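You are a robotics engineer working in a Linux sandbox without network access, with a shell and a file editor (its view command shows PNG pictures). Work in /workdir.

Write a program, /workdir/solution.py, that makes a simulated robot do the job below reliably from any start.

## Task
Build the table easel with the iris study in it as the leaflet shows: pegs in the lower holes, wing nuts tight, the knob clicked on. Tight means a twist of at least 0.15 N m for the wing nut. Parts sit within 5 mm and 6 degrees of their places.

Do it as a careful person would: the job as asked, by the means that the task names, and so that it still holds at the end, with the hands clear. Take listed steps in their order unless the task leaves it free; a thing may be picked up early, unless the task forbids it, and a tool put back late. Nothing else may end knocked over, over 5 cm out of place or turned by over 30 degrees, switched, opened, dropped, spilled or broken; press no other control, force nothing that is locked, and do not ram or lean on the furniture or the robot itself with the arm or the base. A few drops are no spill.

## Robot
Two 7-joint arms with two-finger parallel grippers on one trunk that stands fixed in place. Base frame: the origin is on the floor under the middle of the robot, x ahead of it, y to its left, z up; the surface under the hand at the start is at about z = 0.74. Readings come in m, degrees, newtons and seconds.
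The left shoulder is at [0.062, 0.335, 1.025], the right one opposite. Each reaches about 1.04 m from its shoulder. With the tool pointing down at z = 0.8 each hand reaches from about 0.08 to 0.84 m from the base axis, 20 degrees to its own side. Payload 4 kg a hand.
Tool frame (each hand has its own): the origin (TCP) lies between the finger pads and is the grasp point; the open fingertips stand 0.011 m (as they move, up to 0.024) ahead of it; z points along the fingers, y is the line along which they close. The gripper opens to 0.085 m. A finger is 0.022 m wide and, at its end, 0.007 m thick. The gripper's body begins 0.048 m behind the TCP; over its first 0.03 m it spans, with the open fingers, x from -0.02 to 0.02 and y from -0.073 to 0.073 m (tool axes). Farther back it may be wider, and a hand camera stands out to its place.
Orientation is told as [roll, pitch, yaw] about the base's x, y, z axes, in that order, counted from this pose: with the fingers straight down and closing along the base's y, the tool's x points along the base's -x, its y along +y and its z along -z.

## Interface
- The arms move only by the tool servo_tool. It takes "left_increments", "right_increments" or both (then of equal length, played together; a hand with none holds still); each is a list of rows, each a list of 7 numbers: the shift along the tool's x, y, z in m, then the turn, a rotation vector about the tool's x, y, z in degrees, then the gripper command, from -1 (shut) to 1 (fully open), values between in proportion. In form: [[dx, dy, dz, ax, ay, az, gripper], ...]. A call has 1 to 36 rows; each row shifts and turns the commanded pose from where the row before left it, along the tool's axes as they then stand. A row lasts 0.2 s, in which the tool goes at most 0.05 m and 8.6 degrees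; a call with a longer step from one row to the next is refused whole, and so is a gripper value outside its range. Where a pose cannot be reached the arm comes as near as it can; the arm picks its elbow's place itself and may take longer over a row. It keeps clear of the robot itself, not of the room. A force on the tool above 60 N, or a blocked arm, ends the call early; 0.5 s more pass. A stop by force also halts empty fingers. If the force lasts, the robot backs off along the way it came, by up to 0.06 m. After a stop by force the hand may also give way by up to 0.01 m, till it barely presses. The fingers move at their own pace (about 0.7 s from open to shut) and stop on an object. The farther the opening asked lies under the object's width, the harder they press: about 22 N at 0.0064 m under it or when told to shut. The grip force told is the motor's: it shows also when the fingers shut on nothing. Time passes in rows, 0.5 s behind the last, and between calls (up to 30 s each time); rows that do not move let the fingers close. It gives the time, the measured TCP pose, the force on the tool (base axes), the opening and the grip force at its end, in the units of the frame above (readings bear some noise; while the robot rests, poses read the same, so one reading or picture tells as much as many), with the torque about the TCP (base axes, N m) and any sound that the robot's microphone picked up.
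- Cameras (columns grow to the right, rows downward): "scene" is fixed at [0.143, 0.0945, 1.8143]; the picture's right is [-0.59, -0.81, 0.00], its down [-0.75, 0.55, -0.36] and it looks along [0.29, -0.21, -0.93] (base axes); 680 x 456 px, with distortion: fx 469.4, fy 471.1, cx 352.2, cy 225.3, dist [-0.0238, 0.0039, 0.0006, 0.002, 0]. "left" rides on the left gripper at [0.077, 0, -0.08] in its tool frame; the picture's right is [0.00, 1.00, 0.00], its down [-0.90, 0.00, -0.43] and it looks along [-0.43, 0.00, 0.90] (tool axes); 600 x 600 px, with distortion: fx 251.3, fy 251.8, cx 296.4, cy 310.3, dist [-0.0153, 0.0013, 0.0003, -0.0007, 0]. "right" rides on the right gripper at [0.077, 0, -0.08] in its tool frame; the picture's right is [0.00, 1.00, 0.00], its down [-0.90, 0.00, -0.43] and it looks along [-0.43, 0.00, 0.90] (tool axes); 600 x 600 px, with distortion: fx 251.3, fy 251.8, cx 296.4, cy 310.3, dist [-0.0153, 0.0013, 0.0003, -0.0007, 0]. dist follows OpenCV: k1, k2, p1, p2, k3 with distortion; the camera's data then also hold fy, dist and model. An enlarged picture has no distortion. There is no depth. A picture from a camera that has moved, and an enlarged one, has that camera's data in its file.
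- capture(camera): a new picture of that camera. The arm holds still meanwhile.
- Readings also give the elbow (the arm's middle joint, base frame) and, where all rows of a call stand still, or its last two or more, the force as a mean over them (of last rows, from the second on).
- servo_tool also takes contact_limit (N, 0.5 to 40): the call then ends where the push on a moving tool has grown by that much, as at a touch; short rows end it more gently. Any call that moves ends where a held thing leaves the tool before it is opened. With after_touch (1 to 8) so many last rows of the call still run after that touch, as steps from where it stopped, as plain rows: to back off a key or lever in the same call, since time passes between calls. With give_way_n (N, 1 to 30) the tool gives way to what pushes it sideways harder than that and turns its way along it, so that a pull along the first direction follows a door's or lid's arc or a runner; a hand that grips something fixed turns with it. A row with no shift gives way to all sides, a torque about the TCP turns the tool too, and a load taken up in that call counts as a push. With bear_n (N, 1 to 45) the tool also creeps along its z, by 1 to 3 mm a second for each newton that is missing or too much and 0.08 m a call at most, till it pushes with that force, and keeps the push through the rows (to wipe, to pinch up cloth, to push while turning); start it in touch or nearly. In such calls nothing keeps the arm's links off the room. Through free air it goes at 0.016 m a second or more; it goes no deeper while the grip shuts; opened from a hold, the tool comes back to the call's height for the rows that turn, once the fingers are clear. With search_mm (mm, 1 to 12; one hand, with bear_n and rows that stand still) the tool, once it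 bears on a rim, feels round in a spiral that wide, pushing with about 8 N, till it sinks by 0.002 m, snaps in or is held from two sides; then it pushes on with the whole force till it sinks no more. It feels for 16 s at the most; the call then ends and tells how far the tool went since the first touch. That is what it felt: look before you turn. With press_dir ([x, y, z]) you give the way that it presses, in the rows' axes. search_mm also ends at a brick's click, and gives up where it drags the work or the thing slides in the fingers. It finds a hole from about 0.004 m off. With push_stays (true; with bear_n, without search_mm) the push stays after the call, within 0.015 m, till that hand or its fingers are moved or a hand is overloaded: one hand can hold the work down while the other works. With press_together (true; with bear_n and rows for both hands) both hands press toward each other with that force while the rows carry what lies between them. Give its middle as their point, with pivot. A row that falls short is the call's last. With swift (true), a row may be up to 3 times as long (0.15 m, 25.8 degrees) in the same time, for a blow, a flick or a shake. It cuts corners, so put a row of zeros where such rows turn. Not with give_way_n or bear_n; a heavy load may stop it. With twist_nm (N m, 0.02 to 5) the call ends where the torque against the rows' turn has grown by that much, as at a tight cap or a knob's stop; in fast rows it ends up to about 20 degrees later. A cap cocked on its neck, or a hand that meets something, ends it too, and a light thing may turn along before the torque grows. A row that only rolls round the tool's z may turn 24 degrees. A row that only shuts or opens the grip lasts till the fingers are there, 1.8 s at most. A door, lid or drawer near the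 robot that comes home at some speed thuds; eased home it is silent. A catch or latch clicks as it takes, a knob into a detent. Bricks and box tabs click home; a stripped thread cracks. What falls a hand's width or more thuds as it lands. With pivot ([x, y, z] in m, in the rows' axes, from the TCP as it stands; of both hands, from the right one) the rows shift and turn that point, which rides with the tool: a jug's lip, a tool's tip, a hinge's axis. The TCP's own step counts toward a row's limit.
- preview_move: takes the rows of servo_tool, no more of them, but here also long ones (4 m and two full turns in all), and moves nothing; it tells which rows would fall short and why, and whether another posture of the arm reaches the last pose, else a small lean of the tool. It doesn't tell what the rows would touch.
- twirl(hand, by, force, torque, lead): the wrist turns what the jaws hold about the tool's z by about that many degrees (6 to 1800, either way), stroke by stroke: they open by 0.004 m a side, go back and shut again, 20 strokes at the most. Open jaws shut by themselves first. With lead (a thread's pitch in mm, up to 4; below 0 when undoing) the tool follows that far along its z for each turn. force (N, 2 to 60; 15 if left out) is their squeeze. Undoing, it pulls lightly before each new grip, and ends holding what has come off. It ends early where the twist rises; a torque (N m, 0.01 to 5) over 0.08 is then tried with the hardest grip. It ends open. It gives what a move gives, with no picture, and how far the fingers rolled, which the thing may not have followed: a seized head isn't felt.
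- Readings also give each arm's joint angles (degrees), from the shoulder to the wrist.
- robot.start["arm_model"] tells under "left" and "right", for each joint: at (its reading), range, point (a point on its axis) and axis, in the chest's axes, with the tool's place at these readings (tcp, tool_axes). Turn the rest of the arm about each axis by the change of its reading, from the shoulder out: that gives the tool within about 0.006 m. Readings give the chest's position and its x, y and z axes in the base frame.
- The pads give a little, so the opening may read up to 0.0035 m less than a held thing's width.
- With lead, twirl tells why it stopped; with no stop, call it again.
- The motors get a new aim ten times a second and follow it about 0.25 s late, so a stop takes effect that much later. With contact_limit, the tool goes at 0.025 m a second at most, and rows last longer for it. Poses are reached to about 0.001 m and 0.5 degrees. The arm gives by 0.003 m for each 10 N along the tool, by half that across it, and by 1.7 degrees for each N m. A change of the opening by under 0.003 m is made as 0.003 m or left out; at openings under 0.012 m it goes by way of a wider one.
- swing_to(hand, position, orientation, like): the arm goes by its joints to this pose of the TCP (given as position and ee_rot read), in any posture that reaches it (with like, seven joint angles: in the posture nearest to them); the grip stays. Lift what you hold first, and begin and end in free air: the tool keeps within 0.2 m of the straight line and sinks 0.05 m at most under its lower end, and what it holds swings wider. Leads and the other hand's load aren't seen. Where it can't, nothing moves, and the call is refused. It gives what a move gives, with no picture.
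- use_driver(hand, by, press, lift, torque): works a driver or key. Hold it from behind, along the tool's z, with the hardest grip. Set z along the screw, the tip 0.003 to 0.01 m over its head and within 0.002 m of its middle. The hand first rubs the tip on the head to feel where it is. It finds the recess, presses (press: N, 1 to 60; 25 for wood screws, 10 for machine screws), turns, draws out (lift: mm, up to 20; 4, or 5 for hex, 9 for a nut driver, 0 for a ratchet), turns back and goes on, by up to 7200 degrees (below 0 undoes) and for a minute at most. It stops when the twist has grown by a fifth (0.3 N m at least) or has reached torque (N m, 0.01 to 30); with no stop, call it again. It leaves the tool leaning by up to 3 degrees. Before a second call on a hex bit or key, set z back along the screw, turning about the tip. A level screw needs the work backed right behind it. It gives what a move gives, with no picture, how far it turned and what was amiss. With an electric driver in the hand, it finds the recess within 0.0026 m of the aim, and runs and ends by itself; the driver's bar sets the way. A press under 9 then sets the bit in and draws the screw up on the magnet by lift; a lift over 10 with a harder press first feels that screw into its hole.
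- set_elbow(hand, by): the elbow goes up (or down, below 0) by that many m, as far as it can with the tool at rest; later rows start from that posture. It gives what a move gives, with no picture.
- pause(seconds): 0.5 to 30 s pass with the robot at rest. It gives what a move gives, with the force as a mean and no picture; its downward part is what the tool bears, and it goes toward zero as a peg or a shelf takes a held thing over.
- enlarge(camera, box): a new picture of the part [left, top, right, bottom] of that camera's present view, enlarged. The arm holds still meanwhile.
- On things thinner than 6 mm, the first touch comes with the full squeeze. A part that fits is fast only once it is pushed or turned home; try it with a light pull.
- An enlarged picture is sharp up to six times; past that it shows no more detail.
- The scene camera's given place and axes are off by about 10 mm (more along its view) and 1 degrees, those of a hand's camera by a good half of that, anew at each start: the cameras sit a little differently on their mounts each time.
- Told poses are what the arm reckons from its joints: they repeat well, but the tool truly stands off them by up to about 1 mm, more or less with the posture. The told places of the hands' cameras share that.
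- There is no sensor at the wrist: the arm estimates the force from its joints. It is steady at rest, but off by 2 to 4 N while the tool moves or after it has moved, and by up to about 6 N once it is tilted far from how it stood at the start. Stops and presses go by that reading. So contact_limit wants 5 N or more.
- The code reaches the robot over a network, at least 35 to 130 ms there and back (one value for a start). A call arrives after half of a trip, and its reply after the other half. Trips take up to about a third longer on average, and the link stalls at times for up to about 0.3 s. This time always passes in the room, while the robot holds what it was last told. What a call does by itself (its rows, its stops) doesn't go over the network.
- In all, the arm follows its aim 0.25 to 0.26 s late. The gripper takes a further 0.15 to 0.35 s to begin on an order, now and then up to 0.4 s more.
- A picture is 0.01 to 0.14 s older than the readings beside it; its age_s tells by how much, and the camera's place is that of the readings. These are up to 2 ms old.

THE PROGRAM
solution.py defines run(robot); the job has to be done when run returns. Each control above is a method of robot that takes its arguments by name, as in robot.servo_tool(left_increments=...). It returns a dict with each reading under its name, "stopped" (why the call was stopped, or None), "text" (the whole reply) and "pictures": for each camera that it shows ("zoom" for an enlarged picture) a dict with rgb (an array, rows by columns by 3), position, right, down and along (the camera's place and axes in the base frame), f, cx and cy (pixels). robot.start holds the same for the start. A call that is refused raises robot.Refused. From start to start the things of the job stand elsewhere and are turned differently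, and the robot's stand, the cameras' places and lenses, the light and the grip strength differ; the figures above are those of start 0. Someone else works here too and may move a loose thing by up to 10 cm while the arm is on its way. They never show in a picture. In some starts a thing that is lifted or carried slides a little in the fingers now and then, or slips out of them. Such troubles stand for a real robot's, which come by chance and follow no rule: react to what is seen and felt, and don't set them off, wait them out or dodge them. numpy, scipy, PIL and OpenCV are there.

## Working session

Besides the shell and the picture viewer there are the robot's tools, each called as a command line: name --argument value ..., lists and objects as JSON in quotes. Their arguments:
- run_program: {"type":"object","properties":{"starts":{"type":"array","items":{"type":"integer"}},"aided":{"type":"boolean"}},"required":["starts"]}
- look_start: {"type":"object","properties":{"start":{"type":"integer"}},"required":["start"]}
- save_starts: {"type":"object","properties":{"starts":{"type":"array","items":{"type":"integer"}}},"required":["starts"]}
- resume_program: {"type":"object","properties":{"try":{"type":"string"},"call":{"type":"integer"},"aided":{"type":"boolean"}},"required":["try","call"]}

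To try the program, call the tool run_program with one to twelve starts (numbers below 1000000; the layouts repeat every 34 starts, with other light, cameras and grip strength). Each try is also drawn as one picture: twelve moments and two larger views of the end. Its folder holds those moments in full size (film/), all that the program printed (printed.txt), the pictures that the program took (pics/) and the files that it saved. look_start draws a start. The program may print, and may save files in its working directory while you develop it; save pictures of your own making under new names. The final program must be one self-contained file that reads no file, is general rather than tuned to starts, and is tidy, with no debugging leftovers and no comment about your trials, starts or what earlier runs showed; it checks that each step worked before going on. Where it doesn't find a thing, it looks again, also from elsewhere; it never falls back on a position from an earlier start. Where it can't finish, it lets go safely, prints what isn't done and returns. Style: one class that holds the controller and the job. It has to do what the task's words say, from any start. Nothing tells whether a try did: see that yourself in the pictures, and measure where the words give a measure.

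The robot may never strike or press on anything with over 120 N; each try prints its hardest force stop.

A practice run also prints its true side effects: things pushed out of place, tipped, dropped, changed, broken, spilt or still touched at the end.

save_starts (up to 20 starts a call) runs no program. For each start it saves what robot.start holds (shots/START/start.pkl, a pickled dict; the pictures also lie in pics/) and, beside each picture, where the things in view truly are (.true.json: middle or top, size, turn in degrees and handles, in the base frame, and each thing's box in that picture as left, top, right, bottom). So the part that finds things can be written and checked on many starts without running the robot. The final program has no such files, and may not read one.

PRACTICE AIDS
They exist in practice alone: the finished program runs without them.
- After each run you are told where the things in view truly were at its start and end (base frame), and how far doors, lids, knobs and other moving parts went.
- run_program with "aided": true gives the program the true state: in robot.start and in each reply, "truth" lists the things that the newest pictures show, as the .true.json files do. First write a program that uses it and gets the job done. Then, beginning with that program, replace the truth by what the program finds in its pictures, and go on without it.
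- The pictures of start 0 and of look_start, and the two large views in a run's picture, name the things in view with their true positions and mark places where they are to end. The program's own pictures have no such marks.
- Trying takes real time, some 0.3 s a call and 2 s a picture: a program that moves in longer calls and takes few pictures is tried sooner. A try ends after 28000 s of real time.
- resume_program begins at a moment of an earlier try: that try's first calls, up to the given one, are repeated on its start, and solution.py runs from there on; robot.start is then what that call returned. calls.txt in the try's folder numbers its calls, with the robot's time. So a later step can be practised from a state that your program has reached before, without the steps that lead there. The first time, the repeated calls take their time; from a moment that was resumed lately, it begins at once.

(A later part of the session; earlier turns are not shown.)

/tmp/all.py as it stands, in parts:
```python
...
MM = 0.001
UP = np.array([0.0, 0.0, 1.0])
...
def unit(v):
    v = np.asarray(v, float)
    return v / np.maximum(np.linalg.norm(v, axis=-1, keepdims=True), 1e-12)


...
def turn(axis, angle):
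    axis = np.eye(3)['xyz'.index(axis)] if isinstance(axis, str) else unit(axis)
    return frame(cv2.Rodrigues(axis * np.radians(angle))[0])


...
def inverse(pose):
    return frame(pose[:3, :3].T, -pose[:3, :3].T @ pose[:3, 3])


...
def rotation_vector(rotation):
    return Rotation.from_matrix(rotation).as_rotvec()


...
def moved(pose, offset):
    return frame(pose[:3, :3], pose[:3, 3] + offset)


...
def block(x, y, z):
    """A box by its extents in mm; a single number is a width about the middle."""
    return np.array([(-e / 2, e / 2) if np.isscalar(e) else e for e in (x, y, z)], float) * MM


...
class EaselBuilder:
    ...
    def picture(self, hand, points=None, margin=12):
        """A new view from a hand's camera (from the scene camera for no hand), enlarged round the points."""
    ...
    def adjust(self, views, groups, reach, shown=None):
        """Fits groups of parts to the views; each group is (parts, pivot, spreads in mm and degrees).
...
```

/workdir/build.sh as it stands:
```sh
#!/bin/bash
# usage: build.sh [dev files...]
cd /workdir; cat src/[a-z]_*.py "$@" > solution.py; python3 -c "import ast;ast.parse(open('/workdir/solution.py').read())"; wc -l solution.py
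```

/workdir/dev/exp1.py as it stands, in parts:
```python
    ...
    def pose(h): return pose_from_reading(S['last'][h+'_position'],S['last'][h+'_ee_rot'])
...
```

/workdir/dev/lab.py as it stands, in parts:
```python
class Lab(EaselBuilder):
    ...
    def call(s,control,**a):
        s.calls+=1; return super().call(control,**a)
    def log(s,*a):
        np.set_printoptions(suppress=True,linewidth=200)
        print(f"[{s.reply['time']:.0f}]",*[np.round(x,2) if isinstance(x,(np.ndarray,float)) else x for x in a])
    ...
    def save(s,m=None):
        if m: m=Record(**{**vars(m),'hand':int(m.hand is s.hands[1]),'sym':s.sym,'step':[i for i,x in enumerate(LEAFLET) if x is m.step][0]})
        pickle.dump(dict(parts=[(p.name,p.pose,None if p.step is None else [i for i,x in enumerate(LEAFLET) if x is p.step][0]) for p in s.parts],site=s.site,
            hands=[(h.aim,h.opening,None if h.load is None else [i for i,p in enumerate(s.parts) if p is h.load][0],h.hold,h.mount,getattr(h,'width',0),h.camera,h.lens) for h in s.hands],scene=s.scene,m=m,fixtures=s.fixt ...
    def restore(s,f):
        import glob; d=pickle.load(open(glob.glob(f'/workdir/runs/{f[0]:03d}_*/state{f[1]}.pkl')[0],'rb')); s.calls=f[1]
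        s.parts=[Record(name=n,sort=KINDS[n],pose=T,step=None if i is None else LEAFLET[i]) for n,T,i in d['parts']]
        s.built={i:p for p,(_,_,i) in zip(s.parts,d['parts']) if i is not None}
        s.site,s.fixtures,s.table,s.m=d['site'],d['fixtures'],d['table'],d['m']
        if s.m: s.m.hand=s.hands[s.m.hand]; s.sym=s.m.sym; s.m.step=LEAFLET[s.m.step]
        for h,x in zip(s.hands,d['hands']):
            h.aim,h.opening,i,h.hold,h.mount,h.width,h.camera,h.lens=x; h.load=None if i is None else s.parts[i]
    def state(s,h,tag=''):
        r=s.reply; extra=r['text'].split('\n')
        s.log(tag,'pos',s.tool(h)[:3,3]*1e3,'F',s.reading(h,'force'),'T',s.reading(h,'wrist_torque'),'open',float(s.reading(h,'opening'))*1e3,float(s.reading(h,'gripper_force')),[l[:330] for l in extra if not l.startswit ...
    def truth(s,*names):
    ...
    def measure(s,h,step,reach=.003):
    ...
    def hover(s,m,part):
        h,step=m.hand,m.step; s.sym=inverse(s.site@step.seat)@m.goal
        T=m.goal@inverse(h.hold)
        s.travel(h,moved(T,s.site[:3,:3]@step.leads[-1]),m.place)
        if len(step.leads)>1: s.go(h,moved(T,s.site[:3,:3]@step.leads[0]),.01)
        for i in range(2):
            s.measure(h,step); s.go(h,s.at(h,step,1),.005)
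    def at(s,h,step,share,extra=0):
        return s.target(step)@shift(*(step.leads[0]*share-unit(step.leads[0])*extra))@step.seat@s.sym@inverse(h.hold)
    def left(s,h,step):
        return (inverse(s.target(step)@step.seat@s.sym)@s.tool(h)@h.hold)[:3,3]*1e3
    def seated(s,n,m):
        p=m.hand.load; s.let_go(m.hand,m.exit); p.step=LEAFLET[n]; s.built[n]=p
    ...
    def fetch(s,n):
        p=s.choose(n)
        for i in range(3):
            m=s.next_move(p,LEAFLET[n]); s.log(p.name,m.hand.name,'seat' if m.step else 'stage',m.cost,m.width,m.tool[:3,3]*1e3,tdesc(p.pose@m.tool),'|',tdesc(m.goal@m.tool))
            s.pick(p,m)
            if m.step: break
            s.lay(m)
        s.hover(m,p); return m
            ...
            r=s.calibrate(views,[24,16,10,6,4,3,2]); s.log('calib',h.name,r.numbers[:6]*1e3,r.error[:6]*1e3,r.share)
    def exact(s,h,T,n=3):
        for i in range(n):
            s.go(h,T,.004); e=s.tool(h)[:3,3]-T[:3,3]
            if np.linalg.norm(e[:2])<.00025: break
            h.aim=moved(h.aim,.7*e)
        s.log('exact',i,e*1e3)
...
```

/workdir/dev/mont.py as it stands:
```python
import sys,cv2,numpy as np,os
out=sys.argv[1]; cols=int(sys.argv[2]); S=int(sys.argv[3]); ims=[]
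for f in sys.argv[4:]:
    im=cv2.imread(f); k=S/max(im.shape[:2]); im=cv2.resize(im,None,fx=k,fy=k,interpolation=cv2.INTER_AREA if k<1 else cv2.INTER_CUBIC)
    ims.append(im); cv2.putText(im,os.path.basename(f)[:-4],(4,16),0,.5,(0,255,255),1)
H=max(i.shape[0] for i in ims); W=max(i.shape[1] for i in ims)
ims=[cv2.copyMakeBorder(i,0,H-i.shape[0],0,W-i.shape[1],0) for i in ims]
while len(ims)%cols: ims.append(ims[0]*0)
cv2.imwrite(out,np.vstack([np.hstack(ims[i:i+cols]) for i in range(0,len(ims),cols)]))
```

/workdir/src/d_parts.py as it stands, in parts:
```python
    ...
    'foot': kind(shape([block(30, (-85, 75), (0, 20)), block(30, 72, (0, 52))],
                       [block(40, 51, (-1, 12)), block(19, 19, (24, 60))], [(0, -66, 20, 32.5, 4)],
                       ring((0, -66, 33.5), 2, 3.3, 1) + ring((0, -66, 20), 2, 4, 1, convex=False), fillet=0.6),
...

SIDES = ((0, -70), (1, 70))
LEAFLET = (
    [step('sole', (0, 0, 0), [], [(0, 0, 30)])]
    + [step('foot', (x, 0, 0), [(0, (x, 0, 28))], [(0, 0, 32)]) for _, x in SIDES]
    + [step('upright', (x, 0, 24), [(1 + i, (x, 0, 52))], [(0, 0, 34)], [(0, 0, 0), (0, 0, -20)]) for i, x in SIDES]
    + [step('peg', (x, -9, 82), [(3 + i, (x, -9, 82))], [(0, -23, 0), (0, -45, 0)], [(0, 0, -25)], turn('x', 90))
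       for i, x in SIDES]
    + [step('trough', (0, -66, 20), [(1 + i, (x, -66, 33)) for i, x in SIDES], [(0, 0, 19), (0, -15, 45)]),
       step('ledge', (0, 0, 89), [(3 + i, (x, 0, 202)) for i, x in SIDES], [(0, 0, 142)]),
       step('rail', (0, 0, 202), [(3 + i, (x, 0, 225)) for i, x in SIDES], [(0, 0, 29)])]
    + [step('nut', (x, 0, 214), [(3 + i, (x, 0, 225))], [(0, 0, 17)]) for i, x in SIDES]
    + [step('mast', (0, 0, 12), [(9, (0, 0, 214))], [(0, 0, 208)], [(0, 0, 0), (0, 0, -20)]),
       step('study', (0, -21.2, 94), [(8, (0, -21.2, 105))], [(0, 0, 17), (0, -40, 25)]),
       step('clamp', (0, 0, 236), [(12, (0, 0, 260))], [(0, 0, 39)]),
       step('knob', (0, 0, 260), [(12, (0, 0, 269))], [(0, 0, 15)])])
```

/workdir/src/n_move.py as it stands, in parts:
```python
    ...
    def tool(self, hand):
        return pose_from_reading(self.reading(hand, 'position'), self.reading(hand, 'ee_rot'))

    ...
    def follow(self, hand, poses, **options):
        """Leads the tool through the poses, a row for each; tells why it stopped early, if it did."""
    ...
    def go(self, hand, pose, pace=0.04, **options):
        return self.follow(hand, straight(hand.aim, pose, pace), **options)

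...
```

```bash
cd /workdir && head -12 runs/016_start0/printed.txt | cut -c1-400; ls runs/016_start0; python3 dev/mont.py /tmp/m.png 3 500 runs/016_start0/fit00[1-6].png
```

```text
resumed keys ['stopped', 'text', 'time', 'chest position', 'chest axes', 'pictures', 'arm_model']
[125] exact 2 [-0.33  0.23  0.45]
[125] measure foot [-0.29 -0.15 -0.18  0.75 -1.8   0.55 -0.19  0.34  0.08  0.12] err [0.13 0.1  0.1  1.81 4.18 1.79 0.14 0.06 0.22 2.4 ] [('foot', 257, 0.74), ('sole', 197, 0.94)]
[128] exact 2 [-0.21  0.08  0.42]
[130] pushed pos [485.5 -67.6 778. ] F [ 0.  -1.7 -0.2] T [0.18 0.01 0.17] open 72.0 22.0 ["stopped in row 8 (right hand): the force on the tool changed by as much as was asked; the commanded pose now lies on the row's line, as far along as the tool got"]
[130]   left [0.35 0.26 0.81]
[130] measure foot [  0.19  -0.17   0.41  -1.16 -12.92   0.52   0.03   0.01  -0.05  -2.14] err [0.14 0.1  0.1  1.74 4.09 1.89 0.12 0.05 0.15 2.31] [('foot', 223, 0.92), ('sole', 217, 0.95)]
[130]   left [-0.07  0.23  0.58]
[133] drawn pos [485.4 -67.2 812.4] F [-1.1  0.2 -0.1] T [-0.01 -0.24  0.02] open 72.0 22.1 []
[136] exact 2 [-0.37 -0.18 -0.67]
[136] measure foot [ 0.37  0.36 -0.19  1.52 12.16 -0.32  0.27 -0.24 -0.06  0.82] err [0.13 0.1  0.09 1.88 4.33 1.81 0.14 0.06 0.21 2.29] [('foot', 260, 0.77), ('sole', 195, 0.93)]
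[138] exact 2 [-0.34  0.6  -0.42]
calls.txt
film
film.png
fit001.png
fit002.png
fit003.png
fit004.png
fit005.png
fit006.png
pics
printed.txt
solution.py
```

View /tmp/m.png

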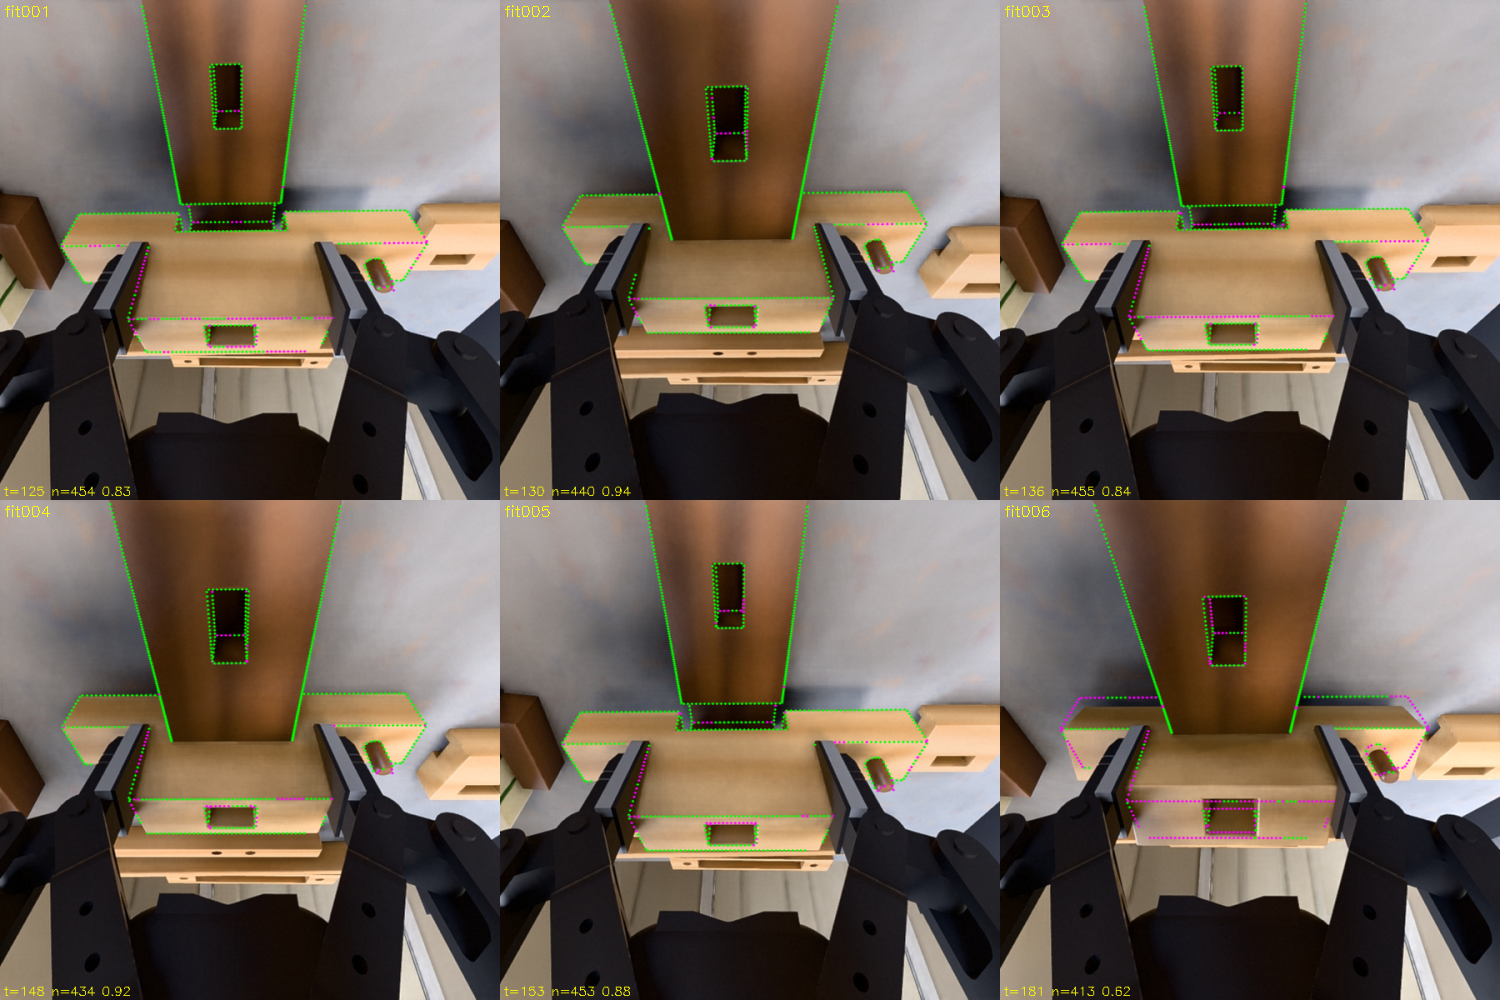

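```bash
cd /workdir && python3 - <<'E'
s=open('dev/lab.py').read()
s=s.replace("""    def exact(s,h""","""    def absorb(s,h,axis):
        e=s.tool(h)[:3,3]-h.aim[:3,3]; h.aim=moved(h.aim,e-axis*(e@axis))
    def insert(s,m,limit=6,extra=.001,tries=8,done=1.5):
        h,step=m.hand,m.step; out=s.site[:3,:3]@unit(step.leads[0]); L=np.linalg.norm(step.leads[0])
        side=np.linalg.svd(out[None])[2][1:]
        for k,d in enumerate([(0,0),(0,0),(.6,0),(-.6,0),(0,.6),(0,-.6),(.6,.6),(-.6,-.6),(.6,-.6),(-.6,.6)][:tries]):
            s.measure(h,step); s.absorb(h,out)
            seat=moved(s.at(h,step,0),np.array(d)@side*MM); gap=(s.tool(h)-seat)[:3,3]@out
            s.log('  off',s.left(h,step))
            s.go(h,moved(seat,out*(gap+.002)))
            st=s.go(h,moved(seat,-out*extra),.005,contact_limit=limit); s.state(h,'pushed')
            gap=(s.tool(h)-seat)[:3,3]@out; s.log('  left',s.left(h,step),gap*1e3)
            if gap*1e3<done: return True
            s.go(h,moved(h.aim,.004*out))
        return False
    def exact(s,h""")
s=s.replace("""        for i in range(2):
            s.measure(h,step); s.go(h,s.at(h,step,1),.005)""","""        s.measure(h,step); a=s.at(h,step,1)
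        s.follow(h,[moved(a,.004*s.site[:3,:3]@unit(step.leads[0]))]*2+[a])""")
s=s.replace("""[l[:330] for l in extra""","""[l.replace("the commanded pose now lies on the row's line, as far along as the tool got",'').replace('the force on the tool changed by as much as was asked','touch')[:330] for l in extra""")
open('dev/lab.py','w').write(s)
E
cat > dev/t1.py <<'E'

def run(robot):
    s=Lab(robot); s.restore((12,61)); m=s.m; h=m.hand; h.aim=s.tool(h)
    for n in range(1,5):
        if n>1: m=s.fetch(n); s.save(m)
        if not s.insert(m): s.log('FAILED'); return
        s.measure(m.hand,m.step); s.log('  left',s.left(m.hand,m.step))
        s.seated(n,m); s.save()
    m=s.fetch(5); s.save(m)
E
./build.sh dev/aid.py dev/lab.py dev/t1.py
```

```text
1385 solution.py
```

resume_program --try "012_start0" --call 61

```text
start 0: the program ran to its end; ended at 280 s after 100 calls; force stops 0; side effects: easel peg1 is still touched; picture: runs/017_start0/film.png
truly, at the start (base frame, m): weighted easel sole middle [0.485, -0.125, 0.754], turned -90.0 degrees; easel foot middle [0.414, 0.034, 0.766], turned 82.0 degrees; easel upright middle [0.514, 0.099, 0.749], turned -90.0 degrees; ledge peg middle [0.286, -0.081, 0.747], turned -109.0 degrees; easel foot middle [0.636, -0.227, 0.766], turned -174.0 degrees; easel upright middle [0.473, -0.322, 0.749], turned -108.0 degrees; ledge peg middle [0.331, -0.154, 0.747], turned -92.0 degrees; picture ledge middle [0.597, -0.527, 0.748], turned -55.0 degrees; top rail middle [0.325, -0.37, 0.746], turned 79.0 degrees; easel mast middle [0.487, 0.135, 0.752], turned -178.0 degrees; iris study middle [0.635, -0.021, 0.819], turned -99.0 degrees; picture clamp middle [0.386, -0.092, 0.749],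 turned -3.0 degrees; brush trough middle [0.468, 0.185, 0.748], turned 178.0 degrees; wing nut middle [0.553, -0.205, 0.746], turned -150.0 degrees; wing nut middle [0.286, -0.156, 0.746], turned -89.0 degrees; mast knob middle [0.42, -0.214, 0.748], turned -109.0 degrees
truly, at the end (base frame, m): weighted easel sole middle [0.485, -0.125, 0.754], turned -90.0 degrees; easel foot middle [0.48, -0.054, 0.766], turned -90.0 degrees; easel upright middle [0.485, -0.054, 0.852], turned -90.0 degrees; ledge peg middle [0.286, -0.081, 0.747], turned -109.0 degrees; easel foot middle [0.48, -0.195, 0.766], turned -90.0 degrees; easel upright middle [0.485, -0.195, 0.852], turned -89.0 degrees; ledge peg middle [0.45, -0.055, 0.82], turned -90.0 degrees; picture ledge middle [0.597, -0.527, 0.748], turned -55.0 degrees; top rail middle [0.325, -0.37, 0.746], turned 79.0 degrees; easel mast middle [0.487, 0.135, 0.752], turned -178.0 degrees; iris study middle [0.635, -0.021, 0.819], turned -99.0 degrees; picture clamp middle [0.34, -0.019, 0.749], turned 0.0 degrees; brush trough middle [0.468, 0.185, 0.748], turned 178.0 degrees; wing nut middle [0.699, 0.079, 0.746], turned -160.0 degrees; wing nut middle [0.286, -0.156, 0.746], turned -89.0 degrees; mast knob middle [0.559, 0.022, 0.748], turned -80.0 degrees
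amup -0.0
[214] look upright [1.46 0.2  0.16 2.63] 203 0.99
[219] grip pos [ 486.7 -327.6  766.3] F [-2.2 -0.7  0.3] T [ 0.1  -0.28  0.15] open 18.0 21.4 []
[220] lifted pos [ 486.4 -327.9  836.7] F [-1.6 -1.9 -0.6] T [ 0.21 -0.19  0.08] open 18.0 21.0 []
[228] laid pos [494.1  62.6 767. ] F [ 0.3 -0.9  0.7] T [0.06 0.01 0.16] open 18.0 22.1 []
[231] upright left seat 2.52 0.02 [  0.   -18.06  95.08] (0.475,0.060,0.768) tilt 45 dir -170 camup 0.7 | (0.467,-0.195,0.859) tilt 45 dir -0 camup -0.7
[240] look upright [-0.8  -0.13 -0.05  6.43] 129 1.0
[245] grip pos [474.2  58.9 768.2] F [1.  0.8 0.8] T [-0.04  0.11  0.15] open 18.0 21.3 []
[246] lifted pos [473.9  59.4 838.2] F [ 0.4 -1.2 -2.4] T [ 0.09  0.25 -0.3 ] open 18.0 22.1 []
[257] measure upright [-0.12  0.16  0.41  4.1  -3.76 -4.59 -0.05 -0.3  -0.31  5.75 -0.12  0.11 -0.74] err [ 1.1   0.18  0.68  4.88 15.62  4.89  0.06  0.15  0.14  1.18] [('upright', 98, 0.98), ('sole', 123, 0.99), ('foot', 0, 0.0), ('foot', 210, 0.79), ('upright', 0, 0.0)]
[258] saved 145
[258] measure upright [-0.06 -0.01 -0.1   1.44  3.99 -0.38  0.07 -0.33  0.1  -0.13 -0.04 -0.02 -2.82] err [ 1.1   0.18  0.66  4.9  15.55  4.96  0.07  0.16  0.16  1.21] [('upright', 97, 0.98), ('sole', 124, 1.0), ('foot', 0, 0.0), ('foot', 233, 0.79), ('upright', 0, 0.0)]
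[258]   off [ 0.99 -0.17 33.43]
[262] pushed pos [ 466.4 -193.9  858.1] F [-0.1  0.6  0.6] T [0.03 0.1  0.01] open 18.0 21.3 []
[262]   left [-0.06 -0.24 -1.08] -1.06
[262] measure upright [-0.16  0.18 -0.06 -1.12  8.87  0.43 -0.18  0.18  0.06 -0.37  0.08 -0.02  2.92] err [ 0.69  0.13  0.59  5.1  18.75  5.25  0.06  0.16  0.11  1.32] [('upright', 98, 0.95), ('sole', 117, 1.0), ('foot', 0, 0.0), ('foot', 204, 0.9), ('upright', 0, 0.0)]
[262]   left [-0.26 -1.15 -1.15]
[265] saved 151
[265] peg left seat 2.18 0.01 [ 0.   21.49 21.66] (0.311,-0.153,0.768) tilt 15 dir -2 camup -0.3 | (0.454,-0.044,0.841) tilt 33 dir -62 camup -0.2
[267] look peg [ 0.18  0.96  0.15 13.  ] 104 0.88
[272] grip pos [ 310.9 -152.4  768.5] F [-1.1 -0.6 -0.7] T [ 0.19 -0.29 -0.01] open 13.6 21.2 []
[273] lifted pos [ 310.8 -152.7  838.2] F [ 0.4 -0.6 -0.6] T [0.15 0.06 0.  ] open 13.6 21.4 []
[278] measure peg [  0.24  -0.31  -0.56   1.48  -5.94   0.56   0.04   0.52  -0.03  -3.2   -0.12   0.04  -3.87 -13.    -9.52] err [0.25 0.15 0.4  6.5  6.16 3.37 0.05 0.12 0.1  0.76] [('peg', 65, 0.71), ('sole', 112, 0.95), ('foot', 78, 0.87), ('foot', 72, 0.89), ('upright', 80, 0.69), ('upright', 0, 0.0)]
[280] saved 161
```

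```bash
cd /workdir && grep -E "off|left \[|saved|seat|stage" runs/017_start0/printed.txt | cut -c1-200 | head -40; ls runs/017_start0; python3 dev/mont.py /tmp/m.png 3 500 $(ls runs/017_start0/fit*.png | tail -9)
```

```text
[123]   off [-0.44 -0.42 32.94]
[126]   left [-0.15  0.34  0.48] 0.49
[126]   left [-0.31  0.4   0.51]
[129] saved 67
[129] foot right seat 0.56 0.03 [ 0.    3.   57.42] (0.637,-0.238,0.797) tilt 0 dir 96 camup -0.0 | (0.487,-0.196,0.798) tilt 0 dir 180 camup -0.0
[145] saved 77
[145]   off [-0.54  0.51 31.27]
[148]   left [-0.02 -0.89 11.97] 11.96
[149]   off [-0.19 -0.88 16.03]
[151]   left [-0.31  0.92 15.83] 15.83
[152]   off [-0.38  0.44 19.89]
[154]   left [-0.77 -0.06 15.79] 15.79
[155]   off [-0.91  0.01 20.12]
[157]   left [ 0.6  -0.68 11.45] 11.42
[158]   off [ 0.66 -0.14 16.3 ]
[161]   left [ 0.27 -0.74 12.2 ] 12.19
[162]   off [ 0.22 -0.57 16.33]
[164]   left [-0.29  0.12 -0.27] -0.27
[164]   left [-0.18  0.36  0.26]
[167] saved 103
[167] upright left seat 2.29 0.02 [  0.   -19.62 114.08] (0.530,0.098,0.769) tilt 30 dir 179 camup 0.5 | (0.467,-0.055,0.878) tilt 60 dir -1 camup -0.9
[196] saved 114
[196]   off [-0.57  0.34 33.09]
[200]   left [-0.58  0.08 -1.38] -1.37
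[200]   left [ 0.09 -0.15 -1.29]
[203] saved 120
[203] upright right stage 2.35 0.02 [  0.   -17.36 114.  ] (0.485,-0.328,0.766) tilt 0 dir -18 camup -0.0 | (0.493,0.062,0.766) tilt 0 dir 10 camup -0.0
[231] upright left seat 2.52 0.02 [  0.   -18.06  95.08] (0.475,0.060,0.768) tilt 45 dir -170 camup 0.7 | (0.467,-0.195,0.859) tilt 45 dir -0 camup -0.7
[258] saved 145
[258]   off [ 0.99 -0.17 33.43]
[262]   left [-0.06 -0.24 -1.08] -1.06
[262]   left [-0.26 -1.15 -1.15]
[265] saved 151
[265] peg left seat 2.18 0.01 [ 0.   21.49 21.66] (0.311,-0.153,0.768) tilt 15 dir -2 camup -0.3 | (0.454,-0.044,0.841) tilt 33 dir -62 camup -0.2
[280] saved 161
calls.txt
film
film.png
fit001.png
fit002.png
fit003.png
fit004.png
fit005.png
fit006.png
fit007.png
fit008.png
fit009.png
fit010.png
fit011.png
fit012.png
fit013.png
fit014.png
fit015.png
fit016.png
fit017.png
fit018.png
fit019.png
fit020.png
fit021.png
fit022.png
pics
printed.txt
solution.py
state103.pkl
state114.pkl
state120.pkl
state145.pkl
state151.pkl
state161.pkl
state67.pkl
state77.pkl
```

View /tmp/m.png

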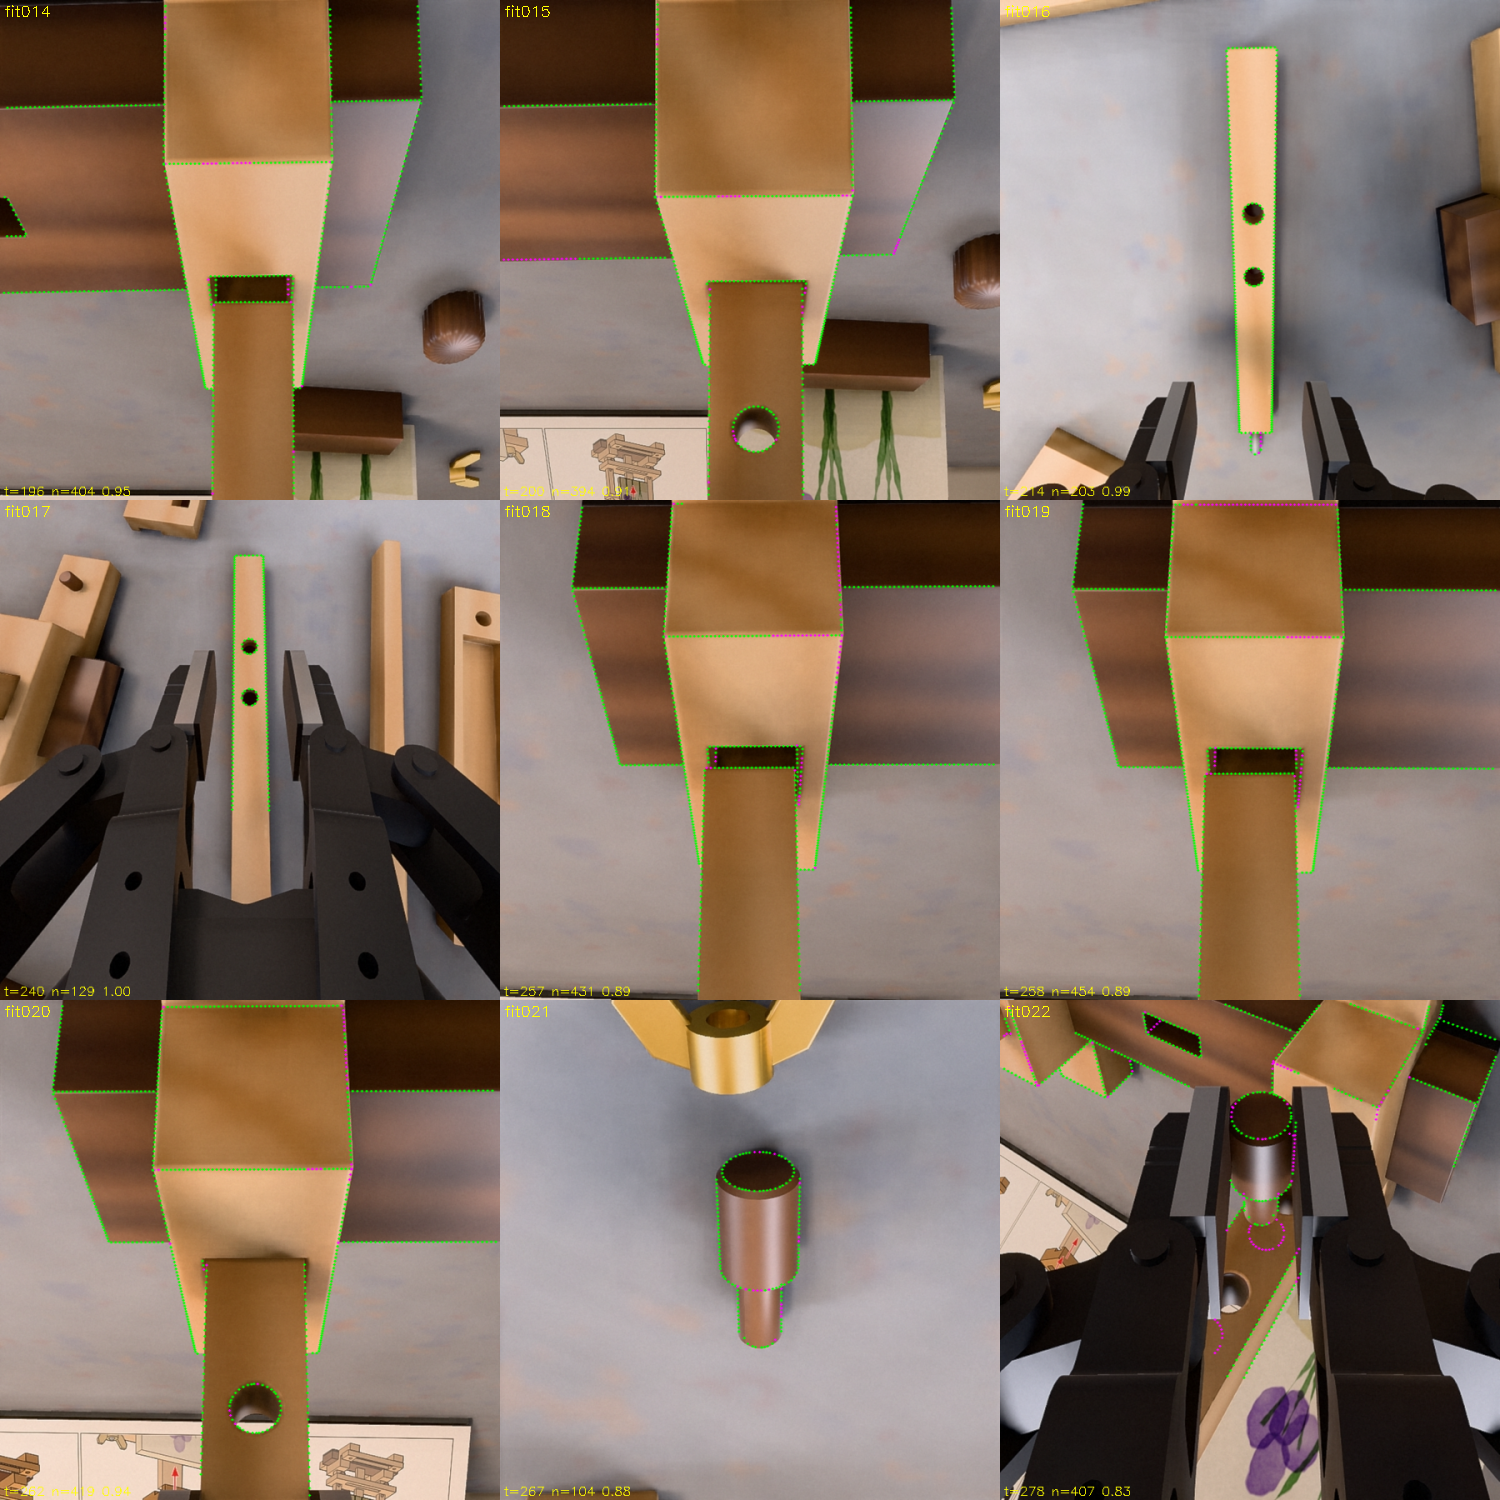

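```bash
cd /workdir && cat > dev/t1.py <<'E'

def run(robot):
    s=Lab(robot); s.restore((17,77)); m=s.m; h=m.hand
    s.go(h,moved(h.aim,.025*UP)); T=h.aim.copy(); rng=np.random.default_rng(0); out=[]
    def err():
        a=s.tool(h); return np.concatenate([(a-h.aim)[:3,3]*1e3,np.degrees(rotation_vector(a[:3,:3]@h.aim[:3,:3].T))])
    for mode in ({},{'contact_limit':6}):
      for i in range(7):
        W=moved(T,np.append(rng.uniform(-1,1,2)*MM,0)); s.go(h,W); row=[err()[:3]]
        for k in range(1,6):
            s.go(h,moved(W,-.004*k*UP),.004,**mode); row.append(err()[:3])
        print(np.round(W[:2,3]*1e3-T[:2,3]*1e3,1),' | '.join(' '.join(f'{v:5.2f}' for v in e) for e in row))
    for i in range(7):
        W=moved(T,np.append(rng.uniform(-1,1,2)*MM,0)); s.go(h,W); row=[err()[:3]]
        s.go(h,moved(W,-.02*UP),.005,contact_limit=6); row.append(err())
        s.call('pause',seconds=1); row.append(err())
        print(np.round(W[:2,3]*1e3-T[:2,3]*1e3,1),' | '.join(' '.join(f'{v:5.2f}' for v in e) for e in row))
E
./build.sh dev/aid.py dev/lab.py dev/t1.py
```

```text
1393 solution.py
```

resume_program --try "017_start0" --call 77

```text
start 0: the program ran to its end; ended at 253 s after 106 calls; force stops 0; side effects: easel foot1 is still touched; picture: runs/018_start0/film.png
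truly, at the start (base frame, m): weighted easel sole middle [0.485, -0.125, 0.754], turned -90.0 degrees; easel foot middle [0.414, 0.034, 0.766], turned 82.0 degrees; easel upright middle [0.514, 0.099, 0.749], turned -90.0 degrees; ledge peg middle [0.286, -0.081, 0.747], turned -109.0 degrees; easel foot middle [0.636, -0.227, 0.766], turned -174.0 degrees; easel upright middle [0.473, -0.322, 0.749], turned -108.0 degrees; ledge peg middle [0.331, -0.154, 0.747], turned -92.0 degrees; picture ledge middle [0.597, -0.527, 0.748], turned -55.0 degrees; top rail middle [0.325, -0.37, 0.746], turned 79.0 degrees; easel mast middle [0.487, 0.135, 0.752], turned -178.0 degrees; iris study middle [0.635, -0.021, 0.819], turned -99.0 degrees; picture clamp middle [0.386, -0.092, 0.749], turned -3.0 degrees; brush trough middle [0.468, 0.185, 0.748], turned 178.0 degrees; wing nut middle [0.553, -0.205, 0.746], turned -150.0 degrees; wing nut middle [0.286, -0.156, 0.746], turned -89.0 degrees; mast knob middle [0.42, -0.214, 0.748], turned -109.0 degrees
truly, at the end (base frame, m): weighted easel sole middle [0.485, -0.125, 0.754], turned -90.0 degrees; easel foot middle [0.48, -0.055, 0.766], turned -90.0 degrees; easel upright middle [0.514, 0.099, 0.749], turned -90.0 degrees; ledge peg middle [0.286, -0.081, 0.747], turned -109.0 degrees; easel foot middle [0.48, -0.194, 0.803], turned -90.0 degrees; easel upright middle [0.473, -0.322, 0.749], turned -108.0 degrees; ledge peg middle [0.331, -0.154, 0.747], turned -92.0 degrees; picture ledge middle [0.597, -0.527, 0.748], turned -55.0 degrees; top rail middle [0.325, -0.37, 0.746], turned 79.0 degrees; easel mast middle [0.487, 0.135, 0.752], turned -178.0 degrees; iris study middle [0.635, -0.021, 0.819], turned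 -99.0 degrees; picture clamp middle [0.34, -0.019, 0.749], turned 0.0 degrees; brush trough middle [0.468, 0.185, 0.748], turned 178.0 degrees; wing nut middle [0.699, 0.079, 0.746], turned -160.0 degrees; wing nut middle [0.286, -0.156, 0.746], turned -89.0 degrees; mast knob middle [0.559, 0.022, 0.748], turned -80.0 degrees
.92 |  0.12 -0.09 -0.52 |  0.41  0.02 -0.62 |  0.10  0.43 -0.72 | -0.10  0.44 -0.62
[-0.9 -1. ] -0.07  0.39 -0.91 |  0.12 -0.10 -0.81 |  0.42 -0.09 -0.41 |  0.21 -0.28 -0.31 |  0.30  0.13 -0.31 | -0.20  0.03 -0.91
[0.6 0.8]  0.03  0.40 -0.11 |  0.82  0.21 -0.81 |  0.11  0.31 -0.21 |  0.01  0.02  0.09 |  0.10  0.33 -0.71 |  0.19  0.14 -0.31
[0.2 0.5]  0.33 -0.10 -0.21 |  0.32  0.20 -0.51 |  0.41  0.51 -0.41 |  0.11  0.32 -0.51 |  0.60  0.53 -1.11 |  0.59  0.54 -0.41
[0.1 0.9]  0.43 -0.30  0.19 |  0.42 -0.10 -0.61 |  0.61 -0.29 -0.71 |  0.31 -0.18 -1.01 |  0.60 -0.17 -0.41 |  0.29  0.74 -0.71
[ 0.6 -1. ]  0.53  0.70 -0.02 |  0.32  0.41 -0.32 |  0.42  0.21 -0.82 | -0.09 -0.68 -0.72 |  0.40  0.03 -1.22 |  0.80  0.04 -0.52
[ 0.7 -0.9] -0.47 -0.20 -0.72 |  0.22  0.51 -0.72 |  0.52  0.31 -0.62 |  0.31  0.22 -1.02 |  0.40  0.03 -0.42 |  0.90  0.24 -0.42
[ 0.5 -0.6]  0.33  0.80  0.18 | -0.18  0.10 -0.72 |  0.02  0.31 -0.72 |  0.21  0.22 -0.52 |  0.20  0.23 -0.92 |  0.10 -0.06 -0.72
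[0.7 0.1] -0.27 -0.20 -0.32 | -0.08 -0.19 -1.02 |  0.01 -0.09 -0.82 |  0.41  0.22 -0.52 |  0.50  0.23 -1.02 |  0.59  0.14 -0.52
[-0.4 -0.2]  0.33 -0.11 -0.21 |  0.52  0.00 -0.71 |  0.62  0.11 -0.21 |  0.41  0.12 -0.61 |  0.60  0.23 -0.81 |  0.49  0.24 -0.21
[-0.9 -0.8] -0.27  0.19 -0.41 |  0.12  0.30 -0.91 |  0.52  0.21 -0.51 |  0.31  0.12 -0.51 |  0.50  0.23 -0.81 |  0.90  0.43 -0.01
[0.3 0.3] -0.57  0.10 -0.61 | -0.28  0.20 -0.51 |  0.41  0.31 -0.41 |  0.11 -0.18 -1.01 |  0.50  0.03 -0.91 |  0.59  0.34 -0.41
[ 0.2 -0.2] -0.07  0.40 -0.32 |  0.22  0.30 -0.22 |  0.32  0.31 -0.72 |  0.41  0.32 -0.42 |  0.30 -0.07 -0.72 |  0.59 -0.06 -0.52
[1. 1.]  0.33  0.20 -0.11 |  0.42  0.21 -0.61 |  0.51  0.11 -0.21 |  0.50 -0.08 -0.51 |  0.20 -0.37 -0.31 |  0.59 -0.06 -0.81
[0.4 0.3]  0.43  0.30 -0.41 |  0.09 -0.16 -0.91  0.02  0.40  0.17 |  0.19 -0.16 -0.41  0.02  0.40  0.17
[ 0.4 -0.2]  0.43  0.30 -0.12 |  0.49 -0.16 -0.52  0.02  0.40  0.17 |  0.49 -0.16 -0.72  0.02  0.40  0.17
[-0.7  0.4]  0.53  0.19 -0.21 |  0.09  0.13 -1.21  0.02  0.40  0.17 |  0.09  0.13 -0.41  0.02  0.40  0.17
[ 0.1 -0.4]  0.23  0.10  0.38 | -0.11  0.34 -0.51  0.02  0.40  0.07 | -0.11  0.44 -0.11  0.02  0.40  0.17
[-0.   0.8]  0.63  0.39  0.19 |  0.29  0.14 -0.81  0.02  0.40  0.17 |  0.39  0.24 -0.51  0.02  0.40  0.17
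[ 0.9 -0.3]  0.03 -0.20 -0.42 |  0.29  0.64 -0.72  0.02  0.40  0.17 |  0.49  0.54 -0.42  0.02  0.40  0.17
[ 0.1 -0.4] -0.17  0.20 -0.42 |  0.49  0.34 -0.92  0.02  0.40  0.17 |  0.59  0.24 -0.52  0.02  0.40  0.17
```

```bash
cd /workdir && python3 - <<'E'
s=open('src/d_parts.py').read()
s=s.replace("block(19, 19, (24, 60))","block(19, 19, (-1, 60))")
old=s[s.index("SIDES = "):]
new='''SIDES = ((0, -70), (1, 70))
LEAFLET = (
    [step('sole', (0, 0, 0), [], [(0, 0, 30)])]
    + [step('foot', (x, 0, 0), [(0, (x, 0, 28))], [(0, 0, 22), (0, 0, 36)]) for _, x in SIDES]
    + [step('upright', (x, 0, 12), [(1 + i, (x, 0, 52))], [(0, 0, 46)], [(0, 0, 0), (0, 0, -20)]) for i, x in SIDES]
    + [step('peg', (x, -9, 70), [(3 + i, (x, -9, 70))], [(0, -23, 0), (0, -45, 0)], [(0, 0, -25)], turn('x', 90))
       for i, x in SIDES]
    + [step('trough', (0, -66, 20), [(1 + i, (x, -66, 33)) for i, x in SIDES], [(0, 0, 19), (0, -15, 45)]),
       step('ledge', (0, 0, 77), [(3 + i, (x, 0, 190)) for i, x in SIDES], [(0, 0, 142)]),
       step('rail', (0, 0, 190), [(3 + i, (x, 0, 213)) for i, x in SIDES], [(0, 0, 29)])]
    + [step('nut', (x, 0, 202), [(3 + i, (x, 0, 213))], [(0, 0, 17)]) for i, x in SIDES]
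    + [step('mast', (0, 0, 12), [(9, (0, 0, 202))], [(0, 0, 196)], [(0, 0, 0), (0, 0, -20)]),
       step('study', (0, -21.2, 82), [(8, (0, -21.2, 93))], [(0, 0, 17), (0, -40, 25)]),
       step('clamp', (0, 0, 224), [(12, (0, 0, 260))], [(0, 0, 51)]),
       step('knob', (0, 0, 260), [(12, (0, 0, 269))], [(0, 0, 15)])])
'''
s=s.replace(old,new); open('src/d_parts.py','w').write(s)
s=open('dev/lab.py').read()
old=s[s.index("    def absorb(s,h,axis)"):s.index("    def exact(s,h")]
new='''    def insert(s,m,limit=6,extra=.001,tries=10,done=1.5,play=.5):
        h,step=m.hand,m.step; out=s.site[:3,:3]@unit(step.leads[0]); L=np.linalg.norm(step.leads[0])
        side=np.array([s.site[:3,0],np.cross(out,s.site[:3,0])])
        grid=np.stack(np.meshgrid(*[np.arange(-2.5,2.51,.1)]*2,indexing='ij'),-1)
        belief=(1+(grid**2).sum(2)/.5**2/3)**-2.5
        errs=[]
        for k in range(tries):
            s.measure(h,step)
            chance=ndimage.gaussian_filter(ndimage.uniform_filter(belief,int(20*play)|1),2.5)
            d=grid.reshape(-1,2)[chance.argmax()]
            seat=s.at(h,step,0); gap=(s.tool(h)-seat)[:3,3]@out; aim=moved(seat,d@side*MM)
            s.log('  off',s.left(h,step),'d',d)
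            for i in range(1 if k else 3):
                s.follow(h,[moved(aim,out*(gap+.005))]*2+[moved(aim,out*(gap+.002)),moved(aim,out*(gap-.001))])
                e=side@(s.tool(h)-h.aim)[:3,3]; errs.append(e); h.aim=moved(h.aim,e@side/len(errs))
            s.follow(h,[moved(aim,out*(gap+.003))]*2)
            st=s.go(h,moved(aim,-out*extra),.005,contact_limit=limit); s.state(h,'pushed')
            gap=(s.tool(h)-seat)[:3,3]@out; at=side@(s.tool(h)-seat)[:3,3]/MM; s.log('  left',at,gap*1e3,np.array(errs[-3:]).ravel()*1e3)
            if gap*1e3<done: return True
            belief*=1-.85/(1+np.exp((np.abs(grid-at).max(2)-play)/.1))
            s.go(h,moved(h.aim,.005*out))
        return False
    def after(s,h,n):
        p=s.built[n]; v=s.picture(h)
        r=s.adjust([v],[([p],p.pose,(1,1,1,1,1,1)),(list(s.built.values()),s.site,(2,2,.4,0,0,1))],.003)
        for q in s.built.values(): q.pose=r.poses[id(q)]
        s.site=s.built[0].pose
        d=inverse(s.site@LEAFLET[n].seat)@p.pose
        s.log('after',p.name,d[:3,3]*1e3,np.degrees(rotation_vector(d[:3,:3])),r.seen[id(p)])
'''
s=s.replace(old,new)
s=s.replace("""s.follow(h,[moved(a,.004*s.site[:3,:3]@unit(step.leads[0]))]*2+[a])""","""s.go(h,a)""")
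open('dev/lab.py','w').write(s)
E
cat > dev/t1.py <<'E'

def run(robot):
    s=Lab(robot); s.restore((17,161)); m=s.m; h=m.hand
    for n in (3,4): s.built[n].pose[2,3]=s.site[2,3]+.012
    s.go(h,s.at(h,m.step,1),.005)
    for n in range(5,10):
        if n>5: m=s.fetch(n); s.save(m)
        if n==8: return
        if not s.insert(m): s.log('FAILED'); return
        s.measure(m.hand,m.step); s.log('  left',s.left(m.hand,m.step))
        s.seated(n,m); s.after(m.hand,n); s.save()
E
./build.sh dev/aid.py dev/lab.py dev/t1.py
```

```text
1401 solution.py
```

resume_program --try "017_start0" --call 161

```text
start 0: the program ran to its end; ended at 395 s after 71 calls; force stops 0; side effects: easel ledge is still touched; picture: runs/019_start0/film.png
truly, at the start (base frame, m): weighted easel sole middle [0.485, -0.125, 0.754], turned -90.0 degrees; easel foot middle [0.414, 0.034, 0.766], turned 82.0 degrees; easel upright middle [0.514, 0.099, 0.749], turned -90.0 degrees; ledge peg middle [0.286, -0.081, 0.747], turned -109.0 degrees; easel foot middle [0.636, -0.227, 0.766], turned -174.0 degrees; easel upright middle [0.473, -0.322, 0.749], turned -108.0 degrees; ledge peg middle [0.331, -0.154, 0.747], turned -92.0 degrees; picture ledge middle [0.597, -0.527, 0.748], turned -55.0 degrees; top rail middle [0.325, -0.37, 0.746], turned 79.0 degrees; easel mast middle [0.487, 0.135, 0.752], turned -178.0 degrees; iris study middle [0.635, -0.021, 0.819], turned -99.0 degrees; picture clamp middle [0.386, -0.092, 0.749], turned -3.0 degrees; brush trough middle [0.468, 0.185, 0.748], turned 178.0 degrees; wing nut middle [0.553, -0.205, 0.746], turned -150.0 degrees; wing nut middle [0.286, -0.156, 0.746], turned -89.0 degrees; mast knob middle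 [0.42, -0.214, 0.748], turned -109.0 degrees
truly, at the end (base frame, m): weighted easel sole middle [0.486, -0.125, 0.754], turned -90.0 degrees; easel foot middle [0.481, -0.054, 0.766], turned -90.0 degrees; easel upright middle [0.486, -0.054, 0.852], turned -90.0 degrees; ledge peg middle [0.476, -0.194, 0.809], turned -77.0 degrees; easel foot middle [0.482, -0.194, 0.766], turned -90.0 degrees; easel upright middle [0.487, -0.194, 0.852], turned -89.0 degrees; ledge peg middle [0.475, -0.054, 0.809], turned -90.0 degrees; picture ledge middle [0.475, -0.12, 0.965], turned -90.0 degrees; top rail middle [0.325, -0.37, 0.746], turned 79.0 degrees; easel mast middle [0.487, 0.135, 0.752], turned -178.0 degrees; iris study middle [0.635, -0.021, 0.819], turned -99.0 degrees; picture clamp middle [0.34, -0.019, 0.749], turned 0.0 degrees; brush trough middle [0.42, -0.125, 0.768], turned 91.0 degrees; wing nut middle [0.699, 0.079, 0.746], turned -160.0 degrees; wing nut middle [0.286, -0.156, 0.746], turned -89.0 degrees; mast knob middle [0.559, 0.022, 0.748], turned -80.0 degrees
0 | (0.420,-0.112,0.785) tilt 0 dir -90 camup 0.0
[346] look trough [-3.47 -0.45 -0.07  1.07] 451 0.86
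[352] grip pos [452.5 184.8 765.1] F [-0.5 -0.4  1.2] T [0.12 0.   0.01] open 34.0 21.9 []
[353] lifted pos [452.4 185.1 835.9] F [-0.8  0.9 -0.8] T [-0.05 -0.08 -0.15] open 34.0 21.6 []
[360] measure trough [-0.12  0.07 -0.5   2.04 -4.06 -1.23 -0.88  0.07  0.4   6.39  0.14  0.32 -3.83 -0.54 -0.3  -3.63] err [0.08 0.1  0.12 5.67 2.2  0.97 0.07 0.12 0.17 1.26] [('trough', 406, 0.96), ('sole', 156, 0.78), ('foot', 24, 0.96), ('upright', 0, 0.0), ('foot', 91, 1.0), ('upright', 27, 0.89), ('peg', 0, 0.0), ('peg', 39, 0.36)]
[361] saved 211
[361] measure trough [ 0.37 -0.34 -0.25  2.35  0.48 -0.77 -0.16  0.05 -0.1   1.91  0.21  0.14 -5.88  0.4  -0.18 -0.  ] err [0.08 0.1  0.11 5.69 2.13 0.96 0.07 0.11 0.14 1.19] [('trough', 405, 0.96), ('sole', 159, 0.91), ('foot', 25, 0.8), ('upright', 0, 0.0), ('foot', 89, 0.99), ('upright', 28, 0.54), ('peg', 0, 0.0), ('peg', 39, 0.51)]
[361]   off [-0.48  0.66 19.  ] d [0. 0.]
[369] pushed pos [ 419.7 -109.6  784.9] F [-0.1 -0.5  0. ] T [ 0.13 -0.06  0.02] open 34.0 22.0 ['stopped in row 5 (left hand): touch; ']
[369]   left [-0.19  0.15] 0.15 [ 0.03 -0.82 -0.19  0.1  -0.3   0.05]
[369] measure trough [ 0.23  0.25  0.12  0.56 -3.69  1.18 -0.36 -0.03 -0.02 -2.71  0.07  0.15 -0.52 -0.27 -0.54  0.32] err [0.09 0.1  0.13 5.9  2.55 1.11 0.07 0.13 0.14 1.33] [('trough', 370, 0.94), ('sole', 133, 0.89), ('foot', 33, 0.58), ('upright', 0, 0.0), ('foot', 100, 0.73), ('upright', 10, 0.5), ('peg', 0, 0.0), ('peg', 34, 0.44)]
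[369]   left [-0.61  0.97  0.02]
[372] after trough [-0.24 -1.05 -0.65] [   0.72    0.56 -179.45] (238, 0.9033613445378151)
[372] saved 221
[372] ledge right seat 2.55 0.06 [-48.08 -11.    23.4 ] (0.567,-0.490,0.763) tilt 15 dir 124 camup 0.3 | (0.475,-0.075,0.840) tilt 15 dir 90 camup 0.3
[383] look ledge [1.52 0.94 0.39 0.44] 286 0.79
[388] grip pos [ 568.7 -488.6  763.7] F [ 0.7 -0.4  3.6] T [0.17 0.28 0.26] open 58.0 22.1 []
[390] lifted pos [ 568.3 -488.7  833.7] F [ 0.3  0.3 -1.3] T [ 0.02 -0.04  0.18] open 58.0 21.8 []
[393] measure ledge [-0.11 -0.4   0.5   6.13 -6.38 -4.98  0.03 -0.64  0.   -9.72  0.01 -0.    0.09  1.98 -0.36  0.    0.    0.    0.    0.  ] err [0.12 0.08 0.16 4.86 4.42 1.87 0.27 0.39 0.4  5.6 ] [('ledge', 252, 0.88), ('sole', 43, 0.3), ('foot', 69, 0.32), ('upright', 16, 0.12), ('foot', 0, 0.0), ('upright', 0, 0.0), ('peg', 0, 0.0), ('peg', 0, 0.0), ('trough', 40, 0.17)]
[394] saved 232
```

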